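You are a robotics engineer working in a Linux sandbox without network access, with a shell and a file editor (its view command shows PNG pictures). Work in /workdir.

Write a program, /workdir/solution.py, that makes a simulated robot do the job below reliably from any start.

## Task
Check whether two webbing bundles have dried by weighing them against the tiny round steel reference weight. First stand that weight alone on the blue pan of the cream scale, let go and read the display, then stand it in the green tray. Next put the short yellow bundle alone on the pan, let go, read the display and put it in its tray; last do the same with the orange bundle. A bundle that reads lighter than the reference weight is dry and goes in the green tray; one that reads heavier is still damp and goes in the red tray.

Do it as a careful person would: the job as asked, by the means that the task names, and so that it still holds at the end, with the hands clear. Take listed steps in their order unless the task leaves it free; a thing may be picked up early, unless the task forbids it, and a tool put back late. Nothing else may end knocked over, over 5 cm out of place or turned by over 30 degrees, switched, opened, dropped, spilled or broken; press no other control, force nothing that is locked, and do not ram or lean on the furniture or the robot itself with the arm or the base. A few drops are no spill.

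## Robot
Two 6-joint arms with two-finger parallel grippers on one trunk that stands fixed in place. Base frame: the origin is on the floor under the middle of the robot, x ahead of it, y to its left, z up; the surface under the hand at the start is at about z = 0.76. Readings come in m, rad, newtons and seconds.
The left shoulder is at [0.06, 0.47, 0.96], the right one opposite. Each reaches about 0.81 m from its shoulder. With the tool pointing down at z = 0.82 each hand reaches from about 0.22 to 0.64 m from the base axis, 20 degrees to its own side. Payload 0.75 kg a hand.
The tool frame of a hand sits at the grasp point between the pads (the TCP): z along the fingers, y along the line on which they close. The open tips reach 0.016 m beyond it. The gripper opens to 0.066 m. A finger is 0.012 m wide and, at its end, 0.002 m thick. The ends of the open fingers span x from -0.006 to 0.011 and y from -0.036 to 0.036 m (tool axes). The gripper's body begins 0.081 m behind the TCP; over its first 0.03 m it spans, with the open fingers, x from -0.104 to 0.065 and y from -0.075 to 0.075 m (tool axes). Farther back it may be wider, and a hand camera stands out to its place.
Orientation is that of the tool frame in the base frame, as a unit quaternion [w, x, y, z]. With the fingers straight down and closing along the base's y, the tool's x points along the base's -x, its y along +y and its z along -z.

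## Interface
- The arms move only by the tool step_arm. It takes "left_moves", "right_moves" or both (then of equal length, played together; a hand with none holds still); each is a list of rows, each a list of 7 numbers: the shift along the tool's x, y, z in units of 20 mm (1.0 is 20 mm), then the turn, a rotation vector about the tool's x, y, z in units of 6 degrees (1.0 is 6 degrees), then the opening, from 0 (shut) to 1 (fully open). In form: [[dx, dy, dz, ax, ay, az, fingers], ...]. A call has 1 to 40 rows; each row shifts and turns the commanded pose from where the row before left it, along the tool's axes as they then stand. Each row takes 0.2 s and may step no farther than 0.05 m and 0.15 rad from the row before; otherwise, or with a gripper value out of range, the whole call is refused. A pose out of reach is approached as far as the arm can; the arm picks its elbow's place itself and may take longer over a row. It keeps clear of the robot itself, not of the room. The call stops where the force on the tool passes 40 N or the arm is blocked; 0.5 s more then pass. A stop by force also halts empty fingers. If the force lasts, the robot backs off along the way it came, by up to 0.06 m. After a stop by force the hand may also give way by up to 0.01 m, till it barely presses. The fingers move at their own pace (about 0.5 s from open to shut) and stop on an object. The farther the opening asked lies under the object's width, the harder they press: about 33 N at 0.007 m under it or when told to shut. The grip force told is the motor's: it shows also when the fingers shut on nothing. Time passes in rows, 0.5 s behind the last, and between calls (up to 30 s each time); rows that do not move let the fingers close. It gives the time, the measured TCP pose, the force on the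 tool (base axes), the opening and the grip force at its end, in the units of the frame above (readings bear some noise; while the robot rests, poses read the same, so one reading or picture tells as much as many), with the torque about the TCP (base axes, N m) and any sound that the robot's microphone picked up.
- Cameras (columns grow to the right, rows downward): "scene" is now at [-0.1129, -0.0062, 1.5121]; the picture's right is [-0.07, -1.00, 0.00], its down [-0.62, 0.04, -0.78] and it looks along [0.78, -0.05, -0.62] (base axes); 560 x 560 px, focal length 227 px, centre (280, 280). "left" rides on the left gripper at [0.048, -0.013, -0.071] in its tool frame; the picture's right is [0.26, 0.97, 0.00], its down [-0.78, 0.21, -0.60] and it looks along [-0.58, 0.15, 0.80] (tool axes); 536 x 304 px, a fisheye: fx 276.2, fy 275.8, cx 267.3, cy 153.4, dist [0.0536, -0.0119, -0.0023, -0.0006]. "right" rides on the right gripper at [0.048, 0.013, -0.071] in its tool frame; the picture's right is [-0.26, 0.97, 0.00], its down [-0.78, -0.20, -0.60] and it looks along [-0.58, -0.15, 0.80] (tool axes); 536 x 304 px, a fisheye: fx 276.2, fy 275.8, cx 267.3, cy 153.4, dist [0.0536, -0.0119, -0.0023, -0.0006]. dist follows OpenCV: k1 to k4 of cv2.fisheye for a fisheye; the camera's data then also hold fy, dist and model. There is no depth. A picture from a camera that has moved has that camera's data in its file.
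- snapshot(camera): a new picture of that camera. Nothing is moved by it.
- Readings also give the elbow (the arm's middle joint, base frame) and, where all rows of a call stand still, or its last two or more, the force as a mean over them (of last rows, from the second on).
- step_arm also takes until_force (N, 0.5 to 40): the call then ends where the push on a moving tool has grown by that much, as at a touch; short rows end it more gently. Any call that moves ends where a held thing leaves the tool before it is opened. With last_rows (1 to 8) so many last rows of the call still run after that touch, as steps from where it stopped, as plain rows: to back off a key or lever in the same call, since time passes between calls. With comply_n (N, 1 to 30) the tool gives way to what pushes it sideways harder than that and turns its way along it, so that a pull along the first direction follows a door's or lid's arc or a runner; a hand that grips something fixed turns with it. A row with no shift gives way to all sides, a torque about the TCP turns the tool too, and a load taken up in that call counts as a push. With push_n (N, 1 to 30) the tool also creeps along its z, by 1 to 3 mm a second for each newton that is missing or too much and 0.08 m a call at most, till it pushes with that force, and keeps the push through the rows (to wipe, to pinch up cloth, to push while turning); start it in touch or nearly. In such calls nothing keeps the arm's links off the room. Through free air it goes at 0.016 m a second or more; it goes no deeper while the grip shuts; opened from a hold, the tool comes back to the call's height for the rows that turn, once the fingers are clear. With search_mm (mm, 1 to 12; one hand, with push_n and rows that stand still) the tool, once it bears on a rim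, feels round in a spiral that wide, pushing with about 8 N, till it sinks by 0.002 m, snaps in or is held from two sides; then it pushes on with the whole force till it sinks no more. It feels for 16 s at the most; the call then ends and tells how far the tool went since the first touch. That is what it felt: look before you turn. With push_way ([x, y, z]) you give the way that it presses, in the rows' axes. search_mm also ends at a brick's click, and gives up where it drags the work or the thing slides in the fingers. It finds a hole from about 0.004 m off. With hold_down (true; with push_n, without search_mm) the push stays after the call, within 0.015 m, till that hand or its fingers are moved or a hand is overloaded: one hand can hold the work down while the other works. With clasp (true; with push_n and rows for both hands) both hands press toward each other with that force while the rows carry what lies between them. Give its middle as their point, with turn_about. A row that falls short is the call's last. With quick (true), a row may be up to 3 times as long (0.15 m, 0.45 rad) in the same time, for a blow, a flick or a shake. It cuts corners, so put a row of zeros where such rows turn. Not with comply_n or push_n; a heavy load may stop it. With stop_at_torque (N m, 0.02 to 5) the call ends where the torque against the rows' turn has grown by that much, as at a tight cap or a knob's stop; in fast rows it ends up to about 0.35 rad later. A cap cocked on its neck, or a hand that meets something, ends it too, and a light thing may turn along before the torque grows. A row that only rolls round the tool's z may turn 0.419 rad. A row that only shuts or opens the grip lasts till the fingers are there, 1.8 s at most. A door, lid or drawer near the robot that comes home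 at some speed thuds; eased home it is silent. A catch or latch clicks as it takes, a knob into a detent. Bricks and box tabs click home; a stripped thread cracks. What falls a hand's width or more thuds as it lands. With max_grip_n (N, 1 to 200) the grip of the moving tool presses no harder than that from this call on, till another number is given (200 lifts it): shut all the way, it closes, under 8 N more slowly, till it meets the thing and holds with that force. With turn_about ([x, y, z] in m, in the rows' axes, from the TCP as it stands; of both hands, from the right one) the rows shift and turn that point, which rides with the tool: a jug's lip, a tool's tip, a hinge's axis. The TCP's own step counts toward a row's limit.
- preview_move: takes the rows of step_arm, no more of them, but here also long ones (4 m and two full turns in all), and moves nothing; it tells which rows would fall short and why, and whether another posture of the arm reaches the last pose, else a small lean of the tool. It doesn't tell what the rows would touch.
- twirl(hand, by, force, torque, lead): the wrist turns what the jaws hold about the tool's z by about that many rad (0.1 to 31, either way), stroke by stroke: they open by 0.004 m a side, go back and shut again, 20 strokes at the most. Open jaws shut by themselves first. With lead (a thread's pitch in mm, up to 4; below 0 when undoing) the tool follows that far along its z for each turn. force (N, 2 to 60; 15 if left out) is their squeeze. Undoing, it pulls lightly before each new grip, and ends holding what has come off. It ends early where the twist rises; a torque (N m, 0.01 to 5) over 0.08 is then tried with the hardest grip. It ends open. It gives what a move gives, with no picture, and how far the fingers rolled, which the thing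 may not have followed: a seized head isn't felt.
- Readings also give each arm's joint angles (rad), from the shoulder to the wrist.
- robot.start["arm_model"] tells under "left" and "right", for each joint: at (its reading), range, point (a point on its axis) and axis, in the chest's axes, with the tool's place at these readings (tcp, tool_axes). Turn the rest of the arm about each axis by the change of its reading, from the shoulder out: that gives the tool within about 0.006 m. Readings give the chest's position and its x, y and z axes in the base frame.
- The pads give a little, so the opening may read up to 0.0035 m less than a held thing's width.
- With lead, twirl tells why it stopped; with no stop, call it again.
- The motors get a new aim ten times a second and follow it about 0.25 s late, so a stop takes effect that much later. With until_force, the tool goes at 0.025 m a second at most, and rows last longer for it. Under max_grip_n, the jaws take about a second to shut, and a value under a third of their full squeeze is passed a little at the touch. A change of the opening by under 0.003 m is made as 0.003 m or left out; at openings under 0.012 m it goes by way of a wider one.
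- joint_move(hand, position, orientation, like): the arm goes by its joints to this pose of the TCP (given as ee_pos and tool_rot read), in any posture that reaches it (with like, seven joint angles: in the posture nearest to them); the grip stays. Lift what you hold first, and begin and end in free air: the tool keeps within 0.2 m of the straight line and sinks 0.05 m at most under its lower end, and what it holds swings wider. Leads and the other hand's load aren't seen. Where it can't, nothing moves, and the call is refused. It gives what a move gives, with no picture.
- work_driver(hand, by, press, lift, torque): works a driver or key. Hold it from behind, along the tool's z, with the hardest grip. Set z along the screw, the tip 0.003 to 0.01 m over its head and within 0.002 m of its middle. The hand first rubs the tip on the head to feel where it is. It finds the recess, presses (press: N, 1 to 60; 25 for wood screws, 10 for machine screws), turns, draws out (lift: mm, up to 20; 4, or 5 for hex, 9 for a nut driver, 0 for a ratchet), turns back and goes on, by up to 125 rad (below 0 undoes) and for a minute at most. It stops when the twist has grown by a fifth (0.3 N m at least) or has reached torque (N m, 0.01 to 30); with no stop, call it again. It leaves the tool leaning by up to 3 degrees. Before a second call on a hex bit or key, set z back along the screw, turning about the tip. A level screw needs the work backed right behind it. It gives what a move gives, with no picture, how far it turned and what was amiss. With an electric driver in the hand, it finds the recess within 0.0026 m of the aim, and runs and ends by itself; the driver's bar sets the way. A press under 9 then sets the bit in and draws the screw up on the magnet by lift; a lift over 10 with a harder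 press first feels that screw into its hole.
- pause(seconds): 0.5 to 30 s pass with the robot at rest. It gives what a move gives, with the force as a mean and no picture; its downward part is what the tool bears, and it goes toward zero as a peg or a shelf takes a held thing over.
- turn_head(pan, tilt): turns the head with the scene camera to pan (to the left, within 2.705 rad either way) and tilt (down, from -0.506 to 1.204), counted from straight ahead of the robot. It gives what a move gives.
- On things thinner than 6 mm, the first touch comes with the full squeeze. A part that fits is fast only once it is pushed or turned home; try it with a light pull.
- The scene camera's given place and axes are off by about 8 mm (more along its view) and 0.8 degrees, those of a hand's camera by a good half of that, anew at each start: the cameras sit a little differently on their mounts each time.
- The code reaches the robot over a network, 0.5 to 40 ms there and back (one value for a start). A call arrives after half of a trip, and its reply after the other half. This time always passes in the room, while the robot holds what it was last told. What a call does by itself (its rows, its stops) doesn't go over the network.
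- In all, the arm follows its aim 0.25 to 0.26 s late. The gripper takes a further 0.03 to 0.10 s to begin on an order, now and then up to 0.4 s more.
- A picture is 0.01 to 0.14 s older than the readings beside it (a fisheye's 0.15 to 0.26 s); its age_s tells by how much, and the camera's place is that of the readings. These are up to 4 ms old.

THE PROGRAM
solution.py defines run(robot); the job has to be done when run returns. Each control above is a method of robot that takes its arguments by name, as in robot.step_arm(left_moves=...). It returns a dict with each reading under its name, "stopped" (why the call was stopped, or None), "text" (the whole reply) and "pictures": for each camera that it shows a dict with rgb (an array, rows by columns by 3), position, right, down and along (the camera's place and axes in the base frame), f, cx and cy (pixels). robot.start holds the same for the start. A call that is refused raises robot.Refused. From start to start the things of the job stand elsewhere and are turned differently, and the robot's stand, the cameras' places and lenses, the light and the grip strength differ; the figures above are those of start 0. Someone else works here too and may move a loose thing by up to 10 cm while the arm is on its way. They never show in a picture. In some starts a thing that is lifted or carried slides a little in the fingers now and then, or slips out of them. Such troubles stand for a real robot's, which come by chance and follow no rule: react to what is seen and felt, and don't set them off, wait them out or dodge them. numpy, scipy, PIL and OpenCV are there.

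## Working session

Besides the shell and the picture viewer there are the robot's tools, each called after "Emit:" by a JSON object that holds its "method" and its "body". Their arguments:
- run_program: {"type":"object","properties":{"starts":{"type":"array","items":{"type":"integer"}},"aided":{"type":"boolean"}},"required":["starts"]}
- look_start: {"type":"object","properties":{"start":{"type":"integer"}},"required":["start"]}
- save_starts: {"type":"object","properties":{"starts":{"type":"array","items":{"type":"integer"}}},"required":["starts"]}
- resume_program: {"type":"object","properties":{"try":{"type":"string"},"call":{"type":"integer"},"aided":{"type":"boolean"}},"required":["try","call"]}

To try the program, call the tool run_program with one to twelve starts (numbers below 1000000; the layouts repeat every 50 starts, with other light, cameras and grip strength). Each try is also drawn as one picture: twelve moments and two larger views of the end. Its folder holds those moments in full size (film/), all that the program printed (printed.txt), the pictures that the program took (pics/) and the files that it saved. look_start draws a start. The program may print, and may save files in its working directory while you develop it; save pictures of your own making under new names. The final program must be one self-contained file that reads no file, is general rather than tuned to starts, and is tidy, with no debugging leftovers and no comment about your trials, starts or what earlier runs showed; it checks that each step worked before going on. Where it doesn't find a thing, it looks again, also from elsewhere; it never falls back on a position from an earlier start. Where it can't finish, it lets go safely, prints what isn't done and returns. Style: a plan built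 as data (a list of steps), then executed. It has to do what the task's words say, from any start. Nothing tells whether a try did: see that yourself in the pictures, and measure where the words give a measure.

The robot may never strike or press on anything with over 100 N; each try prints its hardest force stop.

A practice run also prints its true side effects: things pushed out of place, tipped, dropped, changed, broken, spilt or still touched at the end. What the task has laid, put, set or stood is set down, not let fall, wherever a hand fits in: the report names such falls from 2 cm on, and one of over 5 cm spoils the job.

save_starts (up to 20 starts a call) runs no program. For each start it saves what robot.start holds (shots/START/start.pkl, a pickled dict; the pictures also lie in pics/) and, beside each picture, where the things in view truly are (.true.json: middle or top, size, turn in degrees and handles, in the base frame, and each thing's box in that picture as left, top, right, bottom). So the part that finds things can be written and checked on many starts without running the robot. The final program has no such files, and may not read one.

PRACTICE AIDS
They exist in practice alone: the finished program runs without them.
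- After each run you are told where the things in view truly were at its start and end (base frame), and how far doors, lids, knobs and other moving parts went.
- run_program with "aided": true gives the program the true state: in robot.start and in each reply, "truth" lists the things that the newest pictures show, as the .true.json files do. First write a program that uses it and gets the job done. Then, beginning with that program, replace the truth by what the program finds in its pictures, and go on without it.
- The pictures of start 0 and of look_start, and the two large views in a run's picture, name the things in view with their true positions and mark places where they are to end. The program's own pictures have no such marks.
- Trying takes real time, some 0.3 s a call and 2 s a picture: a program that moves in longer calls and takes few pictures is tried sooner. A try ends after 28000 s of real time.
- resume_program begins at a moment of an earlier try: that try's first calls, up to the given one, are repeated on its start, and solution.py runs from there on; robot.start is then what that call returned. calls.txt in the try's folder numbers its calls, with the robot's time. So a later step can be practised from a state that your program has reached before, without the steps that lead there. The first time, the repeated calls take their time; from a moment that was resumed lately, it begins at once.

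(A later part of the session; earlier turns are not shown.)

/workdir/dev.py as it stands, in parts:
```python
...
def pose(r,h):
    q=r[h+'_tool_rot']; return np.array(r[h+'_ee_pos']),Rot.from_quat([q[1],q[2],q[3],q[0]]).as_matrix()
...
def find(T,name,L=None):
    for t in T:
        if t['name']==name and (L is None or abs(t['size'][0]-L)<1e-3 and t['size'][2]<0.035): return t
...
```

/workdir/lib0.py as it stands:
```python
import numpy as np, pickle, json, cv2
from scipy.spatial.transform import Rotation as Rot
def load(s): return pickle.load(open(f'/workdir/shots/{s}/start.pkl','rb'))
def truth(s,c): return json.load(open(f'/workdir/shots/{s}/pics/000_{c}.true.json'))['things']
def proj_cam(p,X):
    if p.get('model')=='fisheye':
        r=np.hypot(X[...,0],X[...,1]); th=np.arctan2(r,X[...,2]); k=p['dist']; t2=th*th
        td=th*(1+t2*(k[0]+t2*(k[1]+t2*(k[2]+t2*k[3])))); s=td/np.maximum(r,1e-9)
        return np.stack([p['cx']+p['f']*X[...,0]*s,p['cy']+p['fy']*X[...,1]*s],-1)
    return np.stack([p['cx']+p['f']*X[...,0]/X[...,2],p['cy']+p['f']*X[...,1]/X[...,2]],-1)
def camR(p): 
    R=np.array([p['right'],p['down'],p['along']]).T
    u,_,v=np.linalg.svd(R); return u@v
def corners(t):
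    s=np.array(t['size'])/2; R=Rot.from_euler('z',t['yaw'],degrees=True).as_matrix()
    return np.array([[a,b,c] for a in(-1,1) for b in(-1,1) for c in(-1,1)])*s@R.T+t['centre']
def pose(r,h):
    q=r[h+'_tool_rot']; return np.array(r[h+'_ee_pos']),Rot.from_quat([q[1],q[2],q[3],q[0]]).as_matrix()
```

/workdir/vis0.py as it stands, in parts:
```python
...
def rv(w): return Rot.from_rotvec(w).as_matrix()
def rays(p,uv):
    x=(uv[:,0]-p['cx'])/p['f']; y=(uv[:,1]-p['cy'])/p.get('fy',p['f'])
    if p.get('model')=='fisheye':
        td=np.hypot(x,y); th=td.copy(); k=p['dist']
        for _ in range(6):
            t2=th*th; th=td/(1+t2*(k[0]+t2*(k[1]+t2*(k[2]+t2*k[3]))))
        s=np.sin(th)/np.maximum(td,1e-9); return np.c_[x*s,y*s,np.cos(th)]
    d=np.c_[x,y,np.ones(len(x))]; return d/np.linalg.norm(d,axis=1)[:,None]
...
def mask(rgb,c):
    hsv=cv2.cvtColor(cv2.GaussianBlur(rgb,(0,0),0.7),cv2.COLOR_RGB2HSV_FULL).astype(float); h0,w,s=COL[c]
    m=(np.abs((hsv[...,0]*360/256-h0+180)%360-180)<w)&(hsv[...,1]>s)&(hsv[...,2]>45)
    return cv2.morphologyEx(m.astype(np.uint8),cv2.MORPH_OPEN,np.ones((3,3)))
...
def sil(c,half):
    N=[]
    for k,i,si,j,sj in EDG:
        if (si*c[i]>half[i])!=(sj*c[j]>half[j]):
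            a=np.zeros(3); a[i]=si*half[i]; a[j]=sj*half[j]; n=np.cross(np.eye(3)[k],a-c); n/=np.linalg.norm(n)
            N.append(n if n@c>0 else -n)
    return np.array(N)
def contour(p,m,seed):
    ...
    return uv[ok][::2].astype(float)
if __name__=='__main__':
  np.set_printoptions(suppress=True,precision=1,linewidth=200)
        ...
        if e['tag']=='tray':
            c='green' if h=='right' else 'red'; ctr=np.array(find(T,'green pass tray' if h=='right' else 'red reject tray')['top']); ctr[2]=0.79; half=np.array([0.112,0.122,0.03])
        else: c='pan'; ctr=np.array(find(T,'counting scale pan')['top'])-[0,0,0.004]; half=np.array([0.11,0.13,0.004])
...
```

View /workdir/v/m.png

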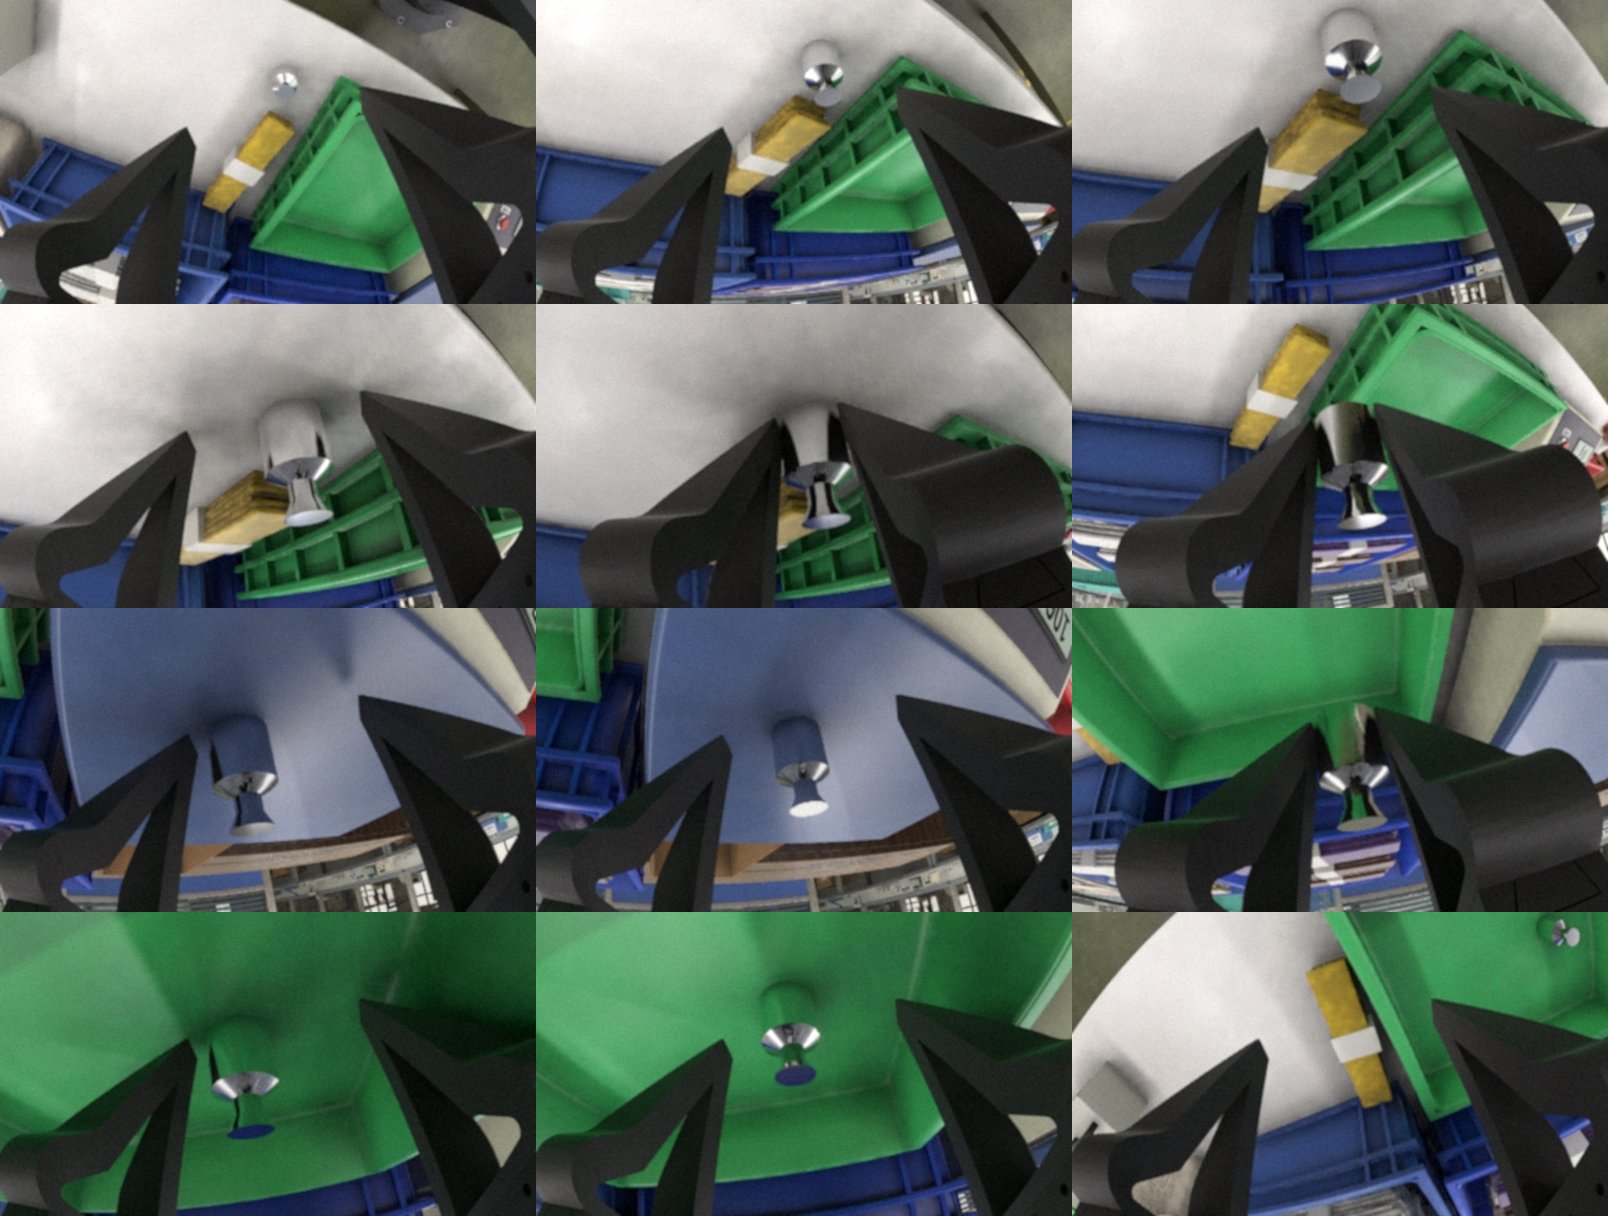

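View /workdir/v/s.png

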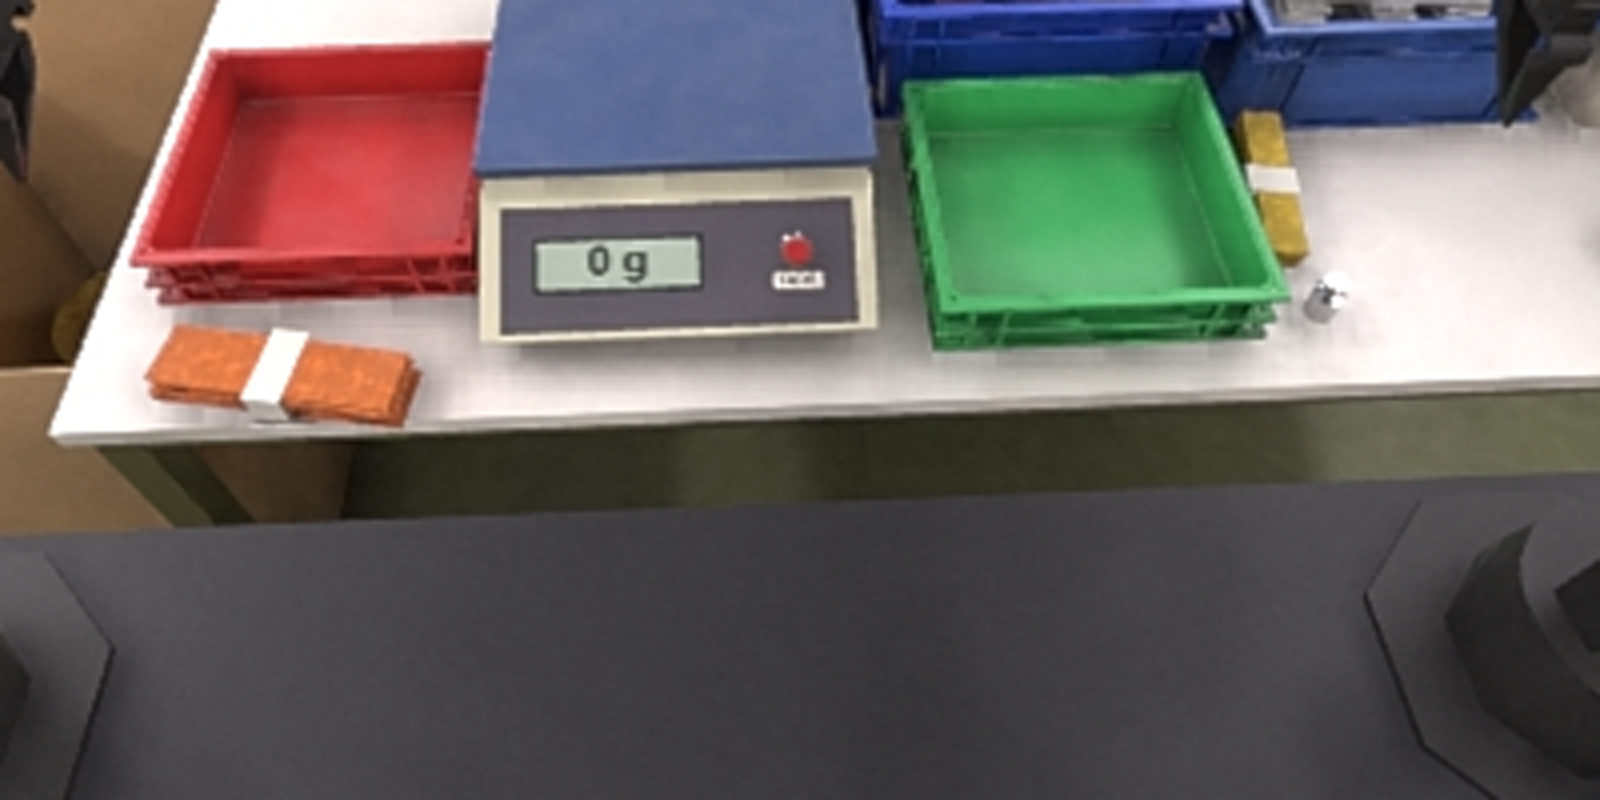

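```bash
cd /workdir && python -c "
import pickle,cv2,numpy as np
ims=[]
for s in ['006_start1','007_start2','007_start3']:
  D=pickle.load(open(f'runs/{s}/log.pkl','rb'))
  L=[e['pic']['rgb'] for e in D['log'] if e['kind']=='snap' and e['tag']=='disp']
  print(s,len(L))
  ims+= [cv2.rotate(i,cv2.ROTATE_180)[100:300,130:400] for i in L]
while len(ims)%7: ims.append(ims[0]*0)
cv2.imwrite('v/m.png',np.vstack([np.hstack(ims[i:i+7]) for i in range(0,len(ims),7)])[...,::-1])
"; cat tab.py; python tab.py
```

```text
006_start1 0
007_start2 18
007_start3 18
import json,pickle,os
for s in range(50):
    if not os.path.exists(f'shots/{s}'): continue
    T={}
    for c in ['scene','left','right']:
        for t in json.load(open(f'shots/{s}/pics/000_{c}.true.json'))['things']:
            T[(t['name'],tuple(t.get('centre',t.get('top'))))]=t
    d=pickle.load(open(f'shots/{s}/start.pkl','rb'))
    o=f'{s:2d} '
    for k,t in sorted(T.items()):
        n=t['name']
        if n in('pass tray','counting scale tare button','counting scale'): continue
        c=k[1]
        o+=f"| {n[:7]} {c[0]:.3f} {c[1]:.3f} {c[2]:.3f} y{t.get('yaw'):.0f} "+(str(t['size']) if 'bundle' in n or s==0 else '')
    print(o, d['head pan, tilt'], np_ if 0 else '', d['pictures']['scene']['position'], d['pictures']['scene']['f'])
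 0 | check w 0.365 -0.493 0.780 y110 [0.024, 0.024, 0.04]| countin 0.580 0.043 0.864 y-90 [0.26, 0.22]| green p 0.450 -0.280 0.764 y90 [0.204, 0.184]| red rej 0.520 0.330 0.764 y90 [0.204, 0.184]| webbing 0.350 0.320 0.775 y90 [0.19, 0.06, 0.03]| webbing 0.475 -0.455 0.772 y170 [0.154, 0.04, 0.025] [-0.066, 0.67]  [-0.1129 -0.0062  1.5121] 227.1
 1 | check w 0.362 -0.484 0.780 y131 | countin 0.580 0.042 0.864 y-90 | green p 0.450 -0.280 0.764 y90 | red rej 0.520 0.330 0.764 y90 | webbing 0.327 0.332 0.775 y86 [0.19, 0.06, 0.03]| webbing 0.495 -0.493 0.772 y96 [0.154, 0.04, 0.025]| webbing 0.679 -0.280 0.784 y90 [0.199, 0.06, 0.04]| webbing 0.679 -0.280 0.864 y92 [0.199, 0.06, 0.04] [-0.047, 0.902]  [-0.1252 -0.0039  1.4917] 289.9
 2 | check w 0.340 -0.494 0.780 y-92 | countin 0.580 0.043 0.864 y-90 | green p 0.450 -0.280 0.764 y90 | red rej 0.520 0.330 0.764 y90 | webbing 0.347 0.342 0.775 y87 [0.19, 0.06, 0.03]| webbing 0.488 -0.499 0.772 y58 [0.154, 0.04, 0.025]| webbing 0.679 -0.280 0.864 y92 [0.199, 0.06, 0.04] [-0.073, 0.773]  [-0.1178 -0.0066  1.5027] 233.3
 3 | check w 0.357 -0.461 0.780 y-13 | countin 0.580 0.042 0.864 y-90 | green p 0.450 -0.280 0.764 y90 | red rej 0.520 0.330 0.764 y90 | reject  0.520 0.330 0.790 y90 | webbing 0.324 0.341 0.775 y-100 [0.19, 0.06, 0.03]| webbing 0.475 -0.455 0.772 y170 [0.154, 0.04, 0.025]| webbing 0.679 -0.280 0.784 y90 [0.199, 0.06, 0.04]| webbing 0.679 -0.280 0.864 y92 [0.199, 0.06, 0.04] [-0.04, 0.913]  [-0.1258 -0.0033  1.4908] 279.2
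 4 | check w 0.321 -0.439 0.780 y-124 | countin 0.580 0.042 0.864 y-90 | green p 0.450 -0.280 0.764 y90 | red rej 0.520 0.330 0.764 y90 | webbing 0.332 0.343 0.775 y84 [0.19, 0.06, 0.03]| webbing 0.475 -0.455 0.772 y170 [0.154, 0.04, 0.025]| webbing 0.679 -0.280 0.864 y92 [0.199, 0.06, 0.04] [-0.054, 0.845]  [-0.1218 -0.0046  1.4964] 216.4
 5 | check w 0.364 -0.472 0.780 y178 | countin 0.580 0.043 0.864 y-90 | green p 0.450 -0.280 0.764 y90 | red rej 0.520 0.330 0.764 y90 | reject  0.520 0.330 0.790 y90 | webbing 0.353 0.422 0.775 y-84 [0.19, 0.06, 0.03]| webbing 0.467 -0.484 0.772 y139 [0.154, 0.04, 0.025]| webbing 0.679 -0.280 0.784 y90 [0.199, 0.06, 0.04]| webbing 0.679 -0.280 0.864 y92 [0.199, 0.06, 0.04] [0.014, 0.777]  [-1.1770e-01  1.1000e-03  1.5024e+00] 258.9
 6 | check w 0.335 -0.476 0.780 y-60 | countin 0.580 0.042 0.864 y-90 | green p 0.450 -0.280 0.764 y90 | red rej 0.520 0.330 0.764 y90 | reject  0.520 0.330 0.790 y90 | webbing 0.351 0.361 0.775 y81 [0.19, 0.06, 0.03]| webbing 0.449 -0.460 0.772 y-10 [0.154, 0.04, 0.025]| webbing 0.679 -0.280 0.864 y92 [0.199, 0.06, 0.04] [-0.035, 0.78]  [-0.118  -0.0031  1.5022] 261.9
 7 | check w 0.321 -0.494 0.780 y172 | countin 0.580 0.042 0.864 y-90 | green p 0.450 -0.280 0.764 y90 | red rej 0.520 0.330 0.764 y90 | reject  0.520 0.330 0.790 y90 | webbing 0.350 0.320 0.775 y90 [0.19, 0.06, 0.03]| webbing 0.470 -0.493 0.772 y-70 [0.154, 0.04, 0.025] [-0.094, 0.932]  [-0.1274 -0.0075  1.4892] 278.9
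 8 | check w 0.355 -0.472 0.780 y-60 | countin 0.580 0.042 0.864 y-90 | green p 0.450 -0.280 0.764 y90 | red rej 0.520 0.330 0.764 y90 | webbing 0.350 0.320 0.775 y90 [0.19, 0.06, 0.03]| webbing 0.475 -0.455 0.772 y170 [0.154, 0.04, 0.025]| webbing 0.679 -0.280 0.784 y90 [0.199, 0.06, 0.04]| webbing 0.679 -0.280 0.864 y92 [0.199, 0.06, 0.04]| webbing 0.790 -0.280 0.824 y-179 [0.302, 0.051, 0.04]| webbing 0.790 -0.280 0.864 y91 [0.199, 0.06, 0.04]| webbing 0.790 -0.207 0.824 y179 [0.302, 0.051, 0.04] [-0.049, 0.904]  [-0.1254 -0.004   1.4915] 212.4
 9 | check w 0.397 -0.499 0.780 y85 | countin 0.580 0.042 0.864 y-90 | green p 0.450 -0.280 0.764 y90 | red rej 0.520 0.330 0.764 y90 | reject  0.520 0.330 0.790 y90 | webbing 0.314 0.389 0.775 y-89 [0.19, 0.06, 0.03]| webbing 0.512 -0.492 0.772 y-85 [0.154, 0.04, 0.025] [0.012, 0.901]  [-1.2510e-01  1.0000e-03  1.4918e+00] 231.8
10 | check w 0.368 -0.468 0.780 y126 | countin 0.580 0.042 0.864 y-90 | green p 0.450 -0.280 0.764 y90 | red rej 0.520 0.330 0.764 y90 | webbing 0.352 0.334 0.775 y-95 [0.19, 0.06, 0.03]| webbing 0.493 -0.500 0.772 y93 [0.154, 0.04, 0.025]| webbing 0.649 -0.585 0.864 y88 [0.19, 0.06, 0.04]| webbing 0.679 -0.280 0.784 y90 [0.199, 0.06, 0.04]| webbing 0.679 -0.280 0.864 y92 [0.199, 0.06, 0.04]| webbing 0.790 -0.280 0.864 y91 [0.199, 0.06, 0.04] [-0.058, 0.976]  [-0.1302 -0.0045  1.4858] 269.1
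11 | check w 0.368 -0.472 0.780 y96 | countin 0.580 0.043 0.864 y-90 | green p 0.450 -0.280 0.764 y90 | red rej 0.520 0.330 0.764 y90 | webbing 0.334 0.325 0.775 y110 [0.19, 0.06, 0.03]| webbing 0.467 -0.492 0.772 y-89 [0.154, 0.04, 0.025] [-0.07, 0.771]  [-0.1177 -0.0064  1.5029] 276.2
12 | check w 0.329 -0.503 0.780 y-143 | countin 0.580 -0.008 0.864 y-90 | green p 0.450 -0.330 0.764 y90 | red rej 0.520 0.280 0.764 y90 | reject  0.520 0.280 0.790 y90 | webbing 0.350 0.270 0.775 y90 [0.19, 0.06, 0.03]| webbing 0.463 -0.541 0.772 y121 [0.154, 0.04, 0.025]| webbing 0.649 -0.635 0.864 y88 [0.19, 0.06, 0.04]| webbing 0.679 -0.330 0.784 y90 [0.199, 0.06, 0.04]| webbing 0.679 -0.330 0.864 y92 [0.199, 0.06, 0.04] [-0.068, 0.846]  [-0.1219 -0.0058  1.4962] 225.3
13 | check w 0.339 -0.454 0.780 y-2 | countin 0.580 0.042 0.864 y-90 | green p 0.450 -0.280 0.764 y90 | red rej 0.520 0.330 0.764 y90 | reject  0.520 0.330 0.790 y90 | webbing 0.350 0.320 0.775 y90 [0.19, 0.06, 0.03]| webbing 0.475 -0.455 0.772 y170 [0.154, 0.04, 0.025]| webbing 0.679 -0.280 0.784 y90 [0.199, 0.06, 0.04]| webbing 0.679 -0.280 0.864 y92 [0.199, 0.06, 0.04] [-0.058, 0.794]  [-0.1188 -0.005   1.5009] 265.4
14 | check w 0.340 -0.386 0.780 y-131 | countin 0.580 0.092 0.864 y-90 | green p 0.450 -0.230 0.764 y90 | red rej 0.520 0.380 0.764 y90 | webbing 0.341 0.433 0.775 y-86 [0.19, 0.06, 0.03]| webbing 0.475 -0.405 0.772 y170 [0.154, 0.04, 0.025] [0.068, 0.78]  [-0.1182  0.0061  1.5021] 251.0
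15 | check w 0.341 -0.535 0.780 y29 | countin 0.580 -0.008 0.864 y-90 | green p 0.450 -0.330 0.764 y90 | red rej 0.520 0.280 0.764 y90 | reject  0.520 0.280 0.790 y90 | webbing 0.335 0.331 0.775 y101 [0.19, 0.06, 0.03]| webbing 0.475 -0.505 0.772 y170 [0.154, 0.04, 0.025]| webbing 0.649 -0.635 0.864 y88 [0.19, 0.06, 0.04]| webbing 0.679 -0.330 0.784 y90 [0.199, 0.06, 0.04]| webbing 0.679 -0.330 0.864 y92 [0.199, 0.06, 0.04]| webbing 0.790 -0.403 0.824 y178 [0.302, 0.051, 0.04]| webbing 0.790 -0.330 0.824 y-179 [0.302, 0.051, 0.04]| webbing 0.790 -0.330 0.864 y91 [0.199, 0.06, 0.04] [-0.075, 0.798]  [-0.1193 -0.0065  1.5005] 270.1
16 | check w 0.338 -0.485 0.780 y-78 | countin 0.580 -0.008 0.864 y-90 | green p 0.450 -0.330 0.764 y90 | red rej 0.520 0.280 0.764 y90 | reject  0.520 0.280 0.790 y90 | webbing 0.350 0.270 0.775 y90 [0.19, 0.06, 0.03]| webbing 0.493 -0.550 0.772 y89 [0.154, 0.04, 0.025]| webbing 0.679 -0.330 0.784 y90 [0.199, 0.06, 0.04]| webbing 0.679 -0.330 0.864 y92 [0.199, 0.06, 0.04]| webbing 0.790 -0.330 0.864 y91 [0.199, 0.06, 0.04] [-0.14, 0.97]  [-0.1304 -0.0108  1.4863] 221.8
17 | check w 0.362 -0.515 0.780 y-78 | countin 0.580 -0.008 0.864 y-90 | green p 0.450 -0.330 0.764 y90 | red rej 0.520 0.280 0.764 y90 | reject  0.520 0.280 0.790 y90 | webbing 0.332 0.279 0.775 y87 [0.19, 0.06, 0.03]| webbing 0.475 -0.505 0.772 y170 [0.154, 0.04, 0.025]| webbing 0.679 -0.330 0.784 y90 [0.199, 0.06, 0.04]| webbing 0.679 -0.330 0.864 y92 [0.199, 0.06, 0.04] [-0.103, 0.901]  [-0.1254 -0.0085  1.4919] 223.1
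18 | check w 0.311 -0.488 0.780 y-80 | countin 0.580 -0.007 0.864 y-90 | green p 0.450 -0.330 0.764 y90 | red rej 0.520 0.280 0.764 y90 | reject  0.520 0.280 0.790 y90 | webbing 0.327 0.282 0.775 y91 [0.19, 0.06, 0.03]| webbing 0.475 -0.505 0.772 y170 [0.154, 0.04, 0.025] [-0.068, 0.805]  [-0.1195 -0.0061  1.4999] 279.0
19 | check w 0.368 -0.549 0.780 y40 | countin 0.580 -0.007 0.864 y-90 | green p 0.450 -0.330 0.764 y90 | red rej 0.520 0.280 0.764 y90 | reject  0.520 0.280 0.790 y90 | webbing 0.338 0.263 0.775 y-75 [0.19, 0.06, 0.03]| webbing 0.478 -0.542 0.772 y87 [0.154, 0.04, 0.025] [-0.143, 0.86]  [-0.1234 -0.012   1.4952] 287.1
20 | check w 0.338 -0.472 0.780 y47 | countin 0.580 0.042 0.864 y-90 | green p 0.450 -0.280 0.764 y90 | red rej 0.520 0.330 0.764 y90 | webbing 0.357 0.352 0.775 y-89 [0.19, 0.06, 0.03]| webbing 0.462 -0.484 0.772 y-152 [0.154, 0.04, 0.025] [-0.07, 0.819]  [-0.1202 -0.006   1.4988] 279.9
21 | check w 0.352 -0.394 0.780 y-86 | countin 0.580 0.092 0.864 y-90 | green p 0.450 -0.230 0.764 y90 | red rej 0.520 0.380 0.764 y90 | webbing 0.350 0.370 0.775 y90 [0.19, 0.06, 0.03]| webbing 0.471 -0.445 0.772 y-146 [0.154, 0.04, 0.025]| webbing 0.679 -0.230 0.864 y92 [0.199, 0.06, 0.04] [-0.024, 0.89]  [-0.1243 -0.002   1.4927] 245.0
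22 | check w 0.330 -0.468 0.780 y38 | countin 0.580 0.042 0.864 y-90 | green p 0.450 -0.280 0.764 y90 | red rej 0.520 0.330 0.764 y90 | webbing 0.325 0.315 0.775 y-83 [0.19, 0.06, 0.03]| webbing 0.475 -0.455 0.772 y170 [0.154, 0.04, 0.025]| webbing 0.679 -0.280 0.864 y92 [0.199, 0.06, 0.04] [-0.091, 0.941]  [-0.1279 -0.0072  1.4885] 239.0
23 | check w 0.333 -0.492 0.780 y160 | countin 0.580 0.042 0.864 y-90 | green p 0.450 -0.280 0.764 y90 | red rej 0.520 0.330 0.764 y90 | webbing 0.350 0.320 0.775 y90 [0.19, 0.06, 0.03]| webbing 0.475 -0.455 0.772 y170 [0.154, 0.04, 0.025] [-0.094, 0.709]  [-0.1148 -0.0087  1.5086] 251.3
24 | check w 0.335 -0.399 0.780 y-174 | countin 0.580 0.092 0.864 y-90 | green p 0.450 -0.230 0.764 y90 | red rej 0.520 0.380 0.764 y90 | reject  0.520 0.380 0.790 y90 | webbing 0.344 0.411 0.775 y-98 [0.19, 0.06, 0.03]| webbing 0.475 -0.405 0.772 y170 [0.154, 0.04, 0.025]| webbing 0.679 -0.230 0.864 y92 [0.199, 0.06, 0.04] [0.072, 0.845]  [-0.1218  0.006   1.4964] 278.5
25 | check w 0.353 -0.477 0.780 y106 | countin 0.580 0.043 0.864 y-90 | green p 0.450 -0.280 0.764 y90 | red rej 0.520 0.330 0.764 y90 | reject  0.520 0.330 0.790 y90 | webbing 0.350 0.320 0.775 y90 [0.19, 0.06, 0.03]| webbing 0.475 -0.455 0.772 y170 [0.154, 0.04, 0.025] [-0.044, 0.789]  [-0.1185 -0.0039  1.5012] 289.4
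26 | check w 0.379 -0.487 0.780 y-160 | countin 0.580 0.042 0.864 y-90 | green p 0.450 -0.280 0.764 y90 | red rej 0.520 0.330 0.764 y90 | webbing 0.320 0.326 0.775 y-90 [0.19, 0.06, 0.03]| webbing 0.475 -0.500 0.772 y-113 [0.154, 0.04, 0.025]| webbing 0.649 -0.585 0.864 y88 [0.19, 0.06, 0.04]| webbing 0.679 -0.280 0.784 y90 [0.199, 0.06, 0.04]| webbing 0.679 -0.280 0.864 y92 [0.199, 0.06, 0.04] [-0.07, 0.955]  [-0.1288 -0.0055  1.4874] 250.6
27 | check w 0.312 -0.402 0.780 y177 | countin 0.580 0.042 0.864 y-90 | green p 0.450 -0.280 0.764 y90 | red rej 0.520 0.330 0.764 y90 | reject  0.520 0.330 0.790 y90 | webbing 0.320 0.379 0.775 y-85 [0.19, 0.06, 0.03]| webbing 0.475 -0.455 0.772 y170 [0.154, 0.04, 0.025] [0.007, 0.796]  [-1.1890e-01  6.0000e-04  1.5007e+00] 267.7
28 | check w 0.370 -0.531 0.780 y-167 | countin 0.580 -0.008 0.864 y-90 | green p 0.450 -0.330 0.764 y90 | red rej 0.520 0.280 0.764 y90 | reject  0.520 0.280 0.790 y90 | webbing 0.354 0.308 0.775 y87 [0.19, 0.06, 0.03]| webbing 0.475 -0.505 0.772 y170 [0.154, 0.04, 0.025]| webbing 0.679 -0.330 0.784 y90 [0.199, 0.06, 0.04]| webbing 0.679 -0.330 0.864 y92 [0.199, 0.06, 0.04] [-0.126, 0.841]  [-0.1221 -0.0108  1.4968] 214.2
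29 | check w 0.340 -0.494 0.780 y-164 | countin 0.580 -0.008 0.864 y-90 | green p 0.450 -0.330 0.764 y90 | red rej 0.520 0.280 0.764 y90 | reject  0.520 0.280 0.790 y90 | webbing 0.320 0.284 0.775 y-90 [0.19, 0.06, 0.03]| webbing 0.462 -0.548 0.772 y150 [0.154, 0.04, 0.025]| webbing 0.649 -0.635 0.784 y92 [0.19, 0.06, 0.04]| webbing 0.649 -0.635 0.864 y88 [0.19, 0.06, 0.04]| webbing 0.679 -0.330 0.784 y90 [0.199, 0.06, 0.04]| webbing 0.679 -0.330 0.864 y92 [0.199, 0.06, 0.04]| webbing 0.790 -0.330 0.864 y91 [0.199, 0.06, 0.04] [-0.11, 0.789]  [-0.119  -0.0098  1.5013] 210.4
30 | check w 0.318 -0.435 0.780 y-37 | countin 0.580 0.042 0.864 y-90 | green p 0.450 -0.280 0.764 y90 | red rej 0.520 0.330 0.764 y90 | reject  0.520 0.330 0.790 y90 | webbing 0.358 0.350 0.775 y-89 [0.19, 0.06, 0.03]| webbing 0.475 -0.455 0.772 y170 [0.154, 0.04, 0.025]| webbing 0.679 -0.280 0.784 y90 [0.199, 0.06, 0.04]| webbing 0.679 -0.280 0.864 y92 [0.199, 0.06, 0.04] [0.023, 0.843]  [-0.1215  0.0019  1.4966] 228.2
31 | check w 0.312 -0.448 0.780 y-170 | countin 0.580 0.042 0.864 y-90 | green p 0.450 -0.280 0.764 y90 | red rej 0.520 0.330 0.764 y90 | reject  0.520 0.330 0.790 y90 | webbing 0.320 0.328 0.775 y94 [0.19, 0.06, 0.03]| webbing 0.423 -0.496 0.772 y137 [0.154, 0.04, 0.025]| webbing 0.679 -0.280 0.864 y92 [0.199, 0.06, 0.04] [-0.084, 0.674]  [-0.1132 -0.0079  1.5119] 208.7
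32 | check w 0.351 -0.496 0.780 y59 | countin 0.580 0.042 0.864 y-90 | green p 0.450 -0.280 0.764 y90 | red rej 0.520 0.330 0.764 y90 | webbing 0.350 0.320 0.775 y90 [0.19, 0.06, 0.03]| webbing 0.479 -0.495 0.772 y114 [0.154, 0.04, 0.025]| webbing 0.679 -0.280 0.784 y90 [0.199, 0.06, 0.04]| webbing 0.679 -0.280 0.864 y92 [0.199, 0.06, 0.04] [-0.077, 0.73]  [-0.1156 -0.007   1.5067] 262.3
33 | check w 0.442 -0.537 0.780 y62 | countin 0.580 -0.008 0.864 y-90 | green p 0.450 -0.330 0.764 y90 | red rej 0.520 0.280 0.764 y90 | webbing 0.334 0.318 0.775 y100 [0.19, 0.06, 0.03]| webbing 0.511 -0.548 0.772 y-98 [0.154, 0.04, 0.025]| webbing 0.679 -0.330 0.864 y92 [0.199, 0.06, 0.04] [-0.035, 0.923]  [-0.1265 -0.0028  1.49  ] 279.9
34 | check w 0.311 -0.482 0.780 y-135 | countin 0.580 0.042 0.864 y-90 | green p 0.450 -0.280 0.764 y90 | red rej 0.520 0.330 0.764 y90 | reject  0.520 0.330 0.790 y90 | webbing 0.355 0.336 0.775 y-84 [0.19, 0.06, 0.03]| webbing 0.464 -0.479 0.772 y-175 [0.154, 0.04, 0.025]| webbing 0.679 -0.280 0.784 y90 [0.199, 0.06, 0.04]| webbing 0.679 -0.280 0.864 y92 [0.199, 0.06, 0.04] [-0.054, 0.878]  [-0.1237 -0.0045  1.4937] 251.9
35 | check w 0.339 -0.396 0.780 y32 | countin 0.580 0.092 0.864 y-90 | green p 0.450 -0.230 0.764 y90 | red rej 0.520 0.380 0.764 y90 | webbing 0.350 0.370 0.775 y90 [0.19, 0.06, 0.03]| webbing 0.475 -0.405 0.772 y170 [0.154, 0.04, 0.025]| webbing 0.679 -0.230 0.864 y92 [0.199, 0.06, 0.04] [0.052, 0.744]  [-0.1163  0.0047  1.5054] 253.6
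36 | check w 0.350 -0.465 0.780 y-81 | countin 0.580 0.043 0.864 y-90 | green p 0.450 -0.280 0.764 y90 | red rej 0.520 0.330 0.764 y90 | reject  0.520 0.330 0.790 y90 | webbing 0.336 0.340 0.775 y-84 [0.19, 0.06, 0.03]| webbing 0.476 -0.493 0.772 y63 [0.154, 0.04, 0.025]| webbing 0.679 -0.280 0.864 y92 [0.199, 0.06, 0.04] [-0.054, 0.981]  [-0.1304 -0.0042  1.4854] 232.9
37 | check w 0.385 -0.437 0.780 y-72 | countin 0.580 0.042 0.864 y-90 | green p 0.450 -0.280 0.764 y90 | red rej 0.520 0.330 0.764 y90 | reject  0.520 0.330 0.790 y90 | webbing 0.328 0.318 0.775 y-84 [0.19, 0.06, 0.03]| webbing 0.481 -0.499 0.772 y-105 [0.154, 0.04, 0.025]| webbing 0.679 -0.280 0.864 y92 [0.199, 0.06, 0.04] [-0.047, 0.902]  [-0.1252 -0.0038  1.4915] 218.0
38 | check w 0.399 -0.533 0.780 y64 | countin 0.580 -0.008 0.864 y-90 | green p 0.450 -0.330 0.764 y90 | red rej 0.520 0.280 0.764 y90 | reject  0.520 0.280 0.790 y90 | webbing 0.345 0.333 0.775 y83 [0.19, 0.06, 0.03]| webbing 0.491 -0.542 0.772 y95 [0.154, 0.04, 0.025]| webbing 0.679 -0.330 0.784 y90 [0.199, 0.06, 0.04]| webbing 0.679 -0.330 0.864 y92 [0.199, 0.06, 0.04] [-0.066, 0.731]  [-0.1157 -0.006   1.5066] 239.0
39 | check w 0.358 -0.454 0.780 y142 | countin 0.580 0.042 0.864 y-90 | green p 0.450 -0.280 0.764 y90 | red rej 0.520 0.330 0.764 y90 | reject  0.520 0.330 0.790 y90 | webbing 0.350 0.320 0.775 y90 [0.19, 0.06, 0.03]| webbing 0.446 -0.497 0.772 y108 [0.154, 0.04, 0.025]| webbing 0.679 -0.280 0.784 y90 [0.199, 0.06, 0.04]| webbing 0.679 -0.280 0.864 y92 [0.199, 0.06, 0.04] [-0.065, 0.806]  [-0.1197 -0.0056  1.4998] 241.3
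40 | check w 0.346 -0.489 0.780 y-106 | countin 0.580 -0.008 0.864 y-90 | green p 0.450 -0.330 0.764 y90 | red rej 0.520 0.280 0.764 y90 | webbing 0.326 0.293 0.775 y100 [0.19, 0.06, 0.03]| webbing 0.475 -0.505 0.772 y170 [0.154, 0.04, 0.025]| webbing 0.679 -0.330 0.784 y90 [0.199, 0.06, 0.04]| webbing 0.679 -0.330 0.864 y92 [0.199, 0.06, 0.04] [-0.108, 0.873]  [-0.1237 -0.0092  1.4941] 241.6
41 | check w 0.310 -0.386 0.780 y-56 | countin 0.580 0.092 0.864 y-90 | green p 0.450 -0.230 0.764 y90 | red rej 0.520 0.380 0.764 y90 | webbing 0.335 0.388 0.775 y-78 [0.19, 0.06, 0.03]| webbing 0.441 -0.447 0.772 y-33 [0.154, 0.04, 0.025]| webbing 0.679 -0.230 0.864 y92 [0.199, 0.06, 0.04] [0.035, 0.922]  [-0.1263  0.0029  1.4901] 229.3
42 | check w 0.332 -0.450 0.780 y-131 | countin 0.580 0.042 0.864 y-90 | green p 0.450 -0.280 0.764 y90 | red rej 0.520 0.330 0.764 y90 | webbing 0.350 0.320 0.775 y90 [0.19, 0.06, 0.03]| webbing 0.480 -0.498 0.772 y82 [0.154, 0.04, 0.025]| webbing 0.649 -0.585 0.864 y88 [0.19, 0.06, 0.04]| webbing 0.679 -0.280 0.784 y90 [0.199, 0.06, 0.04]| webbing 0.679 -0.280 0.864 y92 [0.199, 0.06, 0.04]| webbing 0.790 -0.280 0.864 y91 [0.199, 0.06, 0.04] [-0.068, 0.838]  [-0.1214 -0.0059  1.497 ] 211.9
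43 | check w 0.322 -0.419 0.780 y-168 | countin 0.580 0.092 0.864 y-90 | green p 0.450 -0.230 0.764 y90 | red rej 0.520 0.380 0.764 y90 | reject  0.520 0.380 0.790 y90 | webbing 0.318 0.397 0.775 y92 [0.19, 0.06, 0.03]| webbing 0.479 -0.441 0.772 y121 [0.154, 0.04, 0.025]| webbing 0.679 -0.230 0.864 y92 [0.199, 0.06, 0.04] [0.017, 0.778]  [-1.1790e-01  1.5000e-03  1.5022e+00] 209.5
44 | check w 0.318 -0.430 0.780 y-39 | countin 0.580 0.092 0.864 y-90 | green p 0.450 -0.230 0.764 y90 | red rej 0.520 0.380 0.764 y90 | reject  0.520 0.380 0.790 y90 | webbing 0.336 0.413 0.775 y106 [0.19, 0.06, 0.03]| webbing 0.465 -0.449 0.772 y33 [0.154, 0.04, 0.025] [0.026, 0.983]  [-0.1305  0.002   1.4853] 262.3
45 | check w 0.328 -0.460 0.780 y34 | countin 0.580 0.042 0.864 y-90 | green p 0.450 -0.280 0.764 y90 | red rej 0.520 0.330 0.764 y90 | reject  0.520 0.330 0.790 y90 | webbing 0.350 0.320 0.775 y90 [0.19, 0.06, 0.03]| webbing 0.475 -0.455 0.772 y170 [0.154, 0.04, 0.025] [-0.019, 0.888]  [-0.1243 -0.0015  1.4928] 213.8
46 | check w 0.401 -0.437 0.780 y-139 | countin 0.580 0.042 0.864 y-90 | green p 0.450 -0.280 0.764 y90 | red rej 0.520 0.330 0.764 y90 | reject  0.520 0.330 0.790 y90 | webbing 0.324 0.357 0.775 y79 [0.19, 0.06, 0.03]| webbing 0.433 -0.496 0.772 y0 [0.154, 0.04, 0.025]| webbing 0.679 -0.280 0.784 y90 [0.199, 0.06, 0.04]| webbing 0.679 -0.280 0.864 y92 [0.199, 0.06, 0.04] [0.01, 0.737]  [-1.158e-01  9.000e-04  1.506e+00] 282.7
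47 | check w 0.311 -0.459 0.780 y-30 | countin 0.580 0.042 0.864 y-90 | green p 0.450 -0.280 0.764 y90 | red rej 0.520 0.330 0.764 y90 | reject  0.520 0.330 0.790 y90 | webbing 0.350 0.320 0.775 y90 [0.19, 0.06, 0.03]| webbing 0.475 -0.455 0.772 y170 [0.154, 0.04, 0.025]| webbing 0.679 -0.280 0.864 y92 [0.199, 0.06, 0.04] [-0.009, 0.853]  [-1.2220e-01 -7.0000e-04  1.4956e+00] 228.4
48 | check w 0.313 -0.431 0.780 y-160 | countin 0.580 0.042 0.864 y-90 | green p 0.450 -0.280 0.764 y90 | red rej 0.520 0.330 0.764 y90 | webbing 0.350 0.320 0.775 y90 [0.19, 0.06, 0.03]| webbing 0.455 -0.470 0.772 y-14 [0.154, 0.04, 0.025]| webbing 0.679 -0.280 0.864 y92 [0.199, 0.06, 0.04] [-0.072, 0.89]  [-0.1245 -0.0058  1.4927] 252.5
49 | check w 0.339 -0.456 0.780 y-124 | countin 0.580 0.042 0.864 y-90 | green p 0.450 -0.280 0.764 y90 | red rej 0.520 0.330 0.764 y90 | reject  0.520 0.330 0.790 y90 | webbing 0.340 0.378 0.775 y-99 [0.19, 0.06, 0.03]| webbing 0.447 -0.469 0.772 y-4 [0.154, 0.04, 0.025]| webbing 0.679 -0.280 0.784 y90 [0.199, 0.06, 0.04]| webbing 0.679 -0.280 0.864 y92 [0.199, 0.06, 0.04] [0.016, 0.859]  [-1.2240e-01  1.3000e-03  1.4953e+00] 271.5
```

View /workdir/v/m.png

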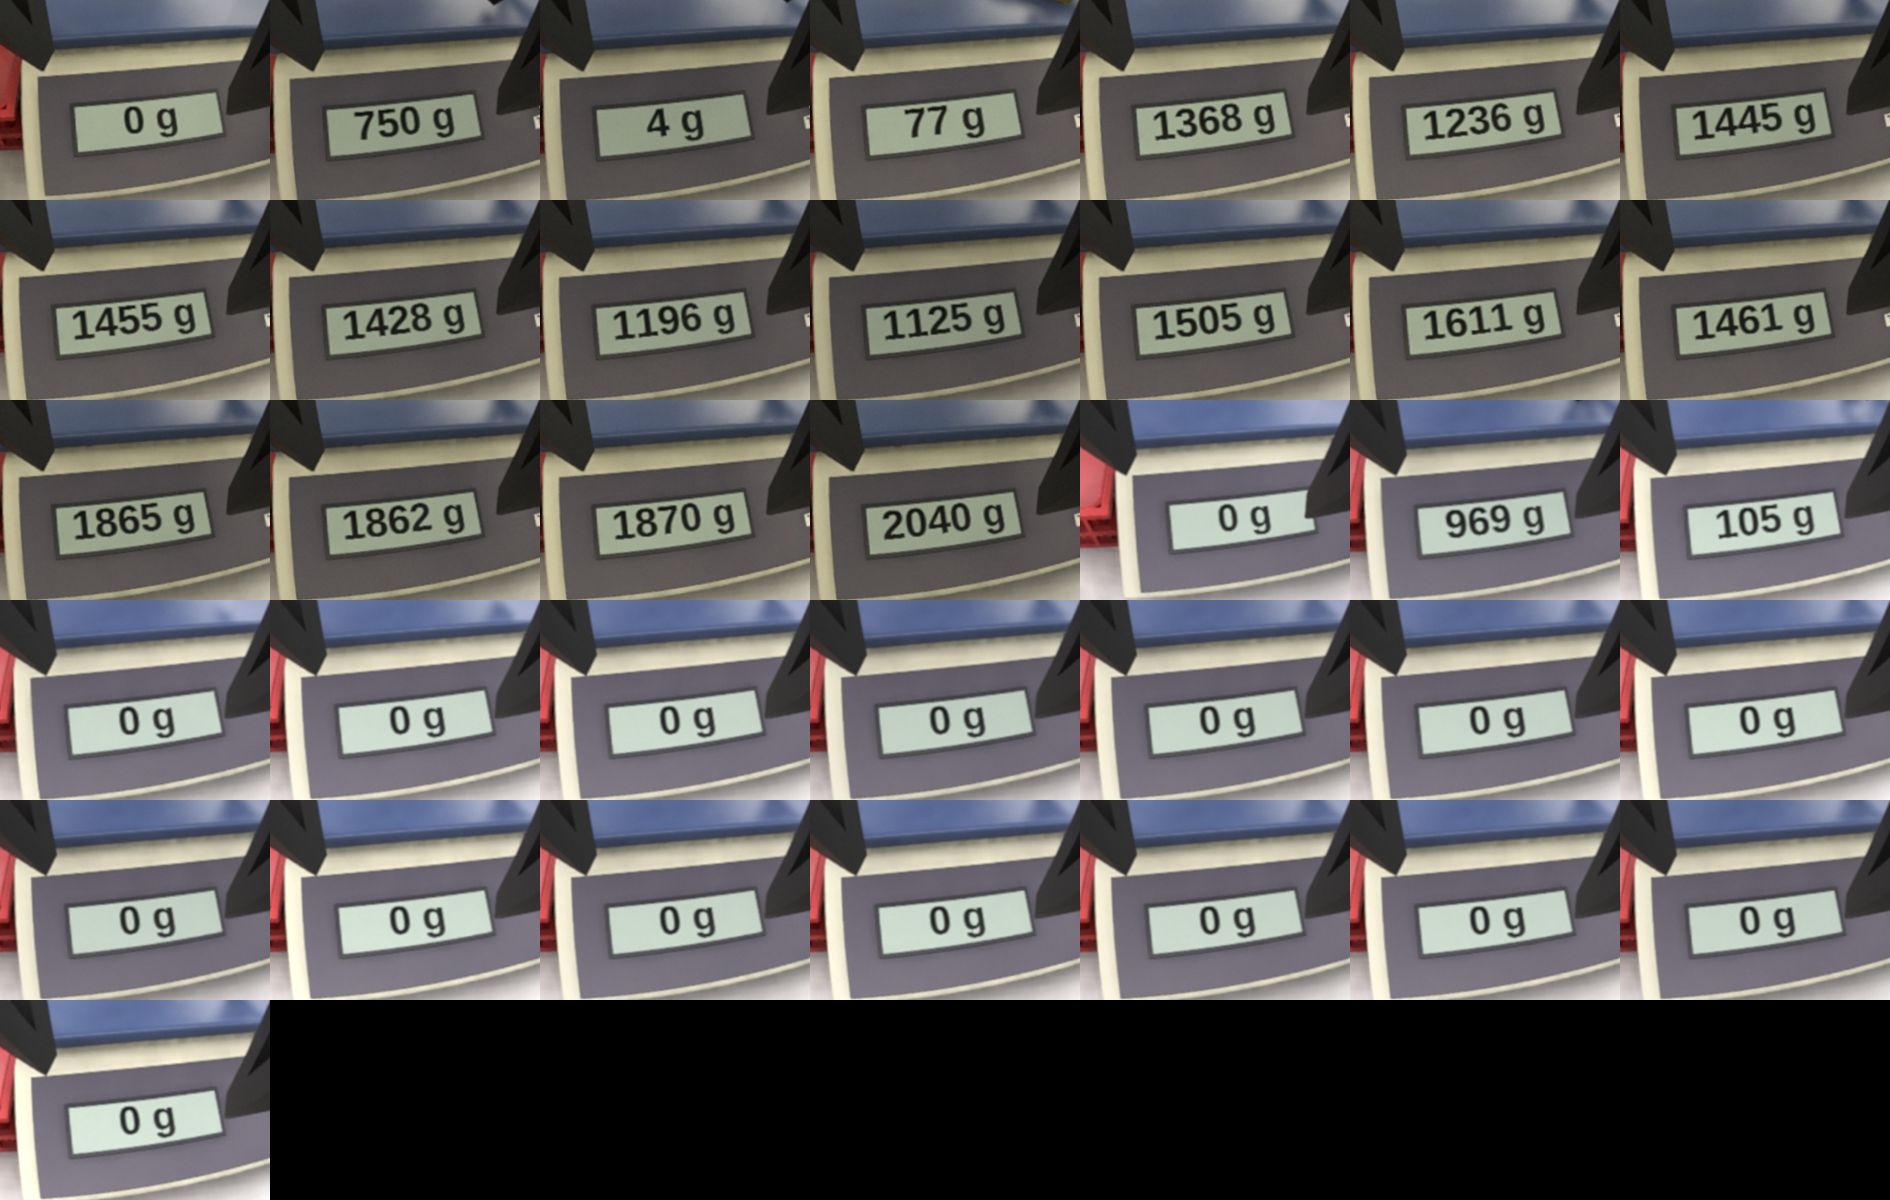

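```bash
cd /workdir && cat > meas.py <<'EOF'
from vis0 import *
from dev import find
def fitcam(e,T):
    p=e['pic']; h=e['h']; P,Rt=pose(e['r'],h); Rc=camR(p)
    c='green' if h=='right' else 'red'; ctr=np.array(find(T,'green pass tray' if h=='right' else 'red reject tray')['top']); ctr[2]=0.79; half=np.array([0.112,0.122,0.03])
    yy,xx=np.mgrid[:304,:536]; dd=rays(p,np.c_[xx.ravel(),yy.ravel()].astype(float))@Rc.T
    seed=((dd@sil(p['position']-ctr,half).T).max(1)<0.06).reshape(304,536)
    m=mask(p['rgb'],c)&((dd@sil(p['position']-ctr,half).T).max(1)<0.12).reshape(304,536)
    uv=contour(p,m,seed); d=rays(p,uv)@Rc.T
    def res(x):
        R=rv(x[3:]); cc=P+R@(p['position']-P)+x[:3]
        return np.r_[((d@R.T)@sil(cc-ctr,half).T).max(1)*276+0.5,x[:3]/0.02,x[3:]/0.2]
    x=np.zeros(6)
    for sc in (8,3,1): r=least_squares(res,x,loss='cauchy',f_scale=sc,x_scale=0.01); x=r.x
    R=rv(x[3:]); return P+R@(p['position']-P)+x[:3],R@Rc,ctr
def rect(p,c,R,x0,x1,y0,y1,z,s=2000):
    X,Y=np.meshgrid(np.arange(x1,x0,-1/s),np.arange(y1,y0,-1/s),indexing='ij')
    uv=proj_cam(p,(np.stack([X,Y,X*0+z],-1)-c)@R).astype(np.float32)
    im=cv2.remap(p['rgb'],uv[...,0],uv[...,1],cv2.INTER_CUBIC)
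    im=np.clip(255*(im/255.)**0.7,0,255).astype(np.uint8)
    for x in np.arange(np.ceil(x0*50)/50,x1,0.02):
        v=int((x1-x)*s); cv2.putText(im,f'{x:.2f}',(0,v),0,0.35,(255,255,0)); im[v:v+1,::6]=255
    for y in np.arange(np.ceil(y0*50)/50,y1,0.02):
        u=int((y1-y)*s); cv2.putText(im,f'{y:.2f}',(u-18,10),0,0.33,(255,255,0)); im[::6,u:u+1]=255
    return im
if __name__=='__main__':
    D=pickle.load(open('runs/007_start3/log.pkl','rb')); T=D['start']['truth']
    E=[e for e in D['log'] if e['kind']=='snap' and e['tag']=='tray' and e['h']=='right']
    ims=[]
    for e in (E[0],E[3]):
        c,R,ctr=fitcam(e,T)
        ims.append(np.hstack([rect(e['pic'],c,R,0.31,0.66,-0.56,-0.12,z) for z in (0.82,0.762)]))
    cv2.imwrite('v/m.png',np.vstack(ims)[...,::-1])
EOF
python meas.py
```

```text
(no output)
```

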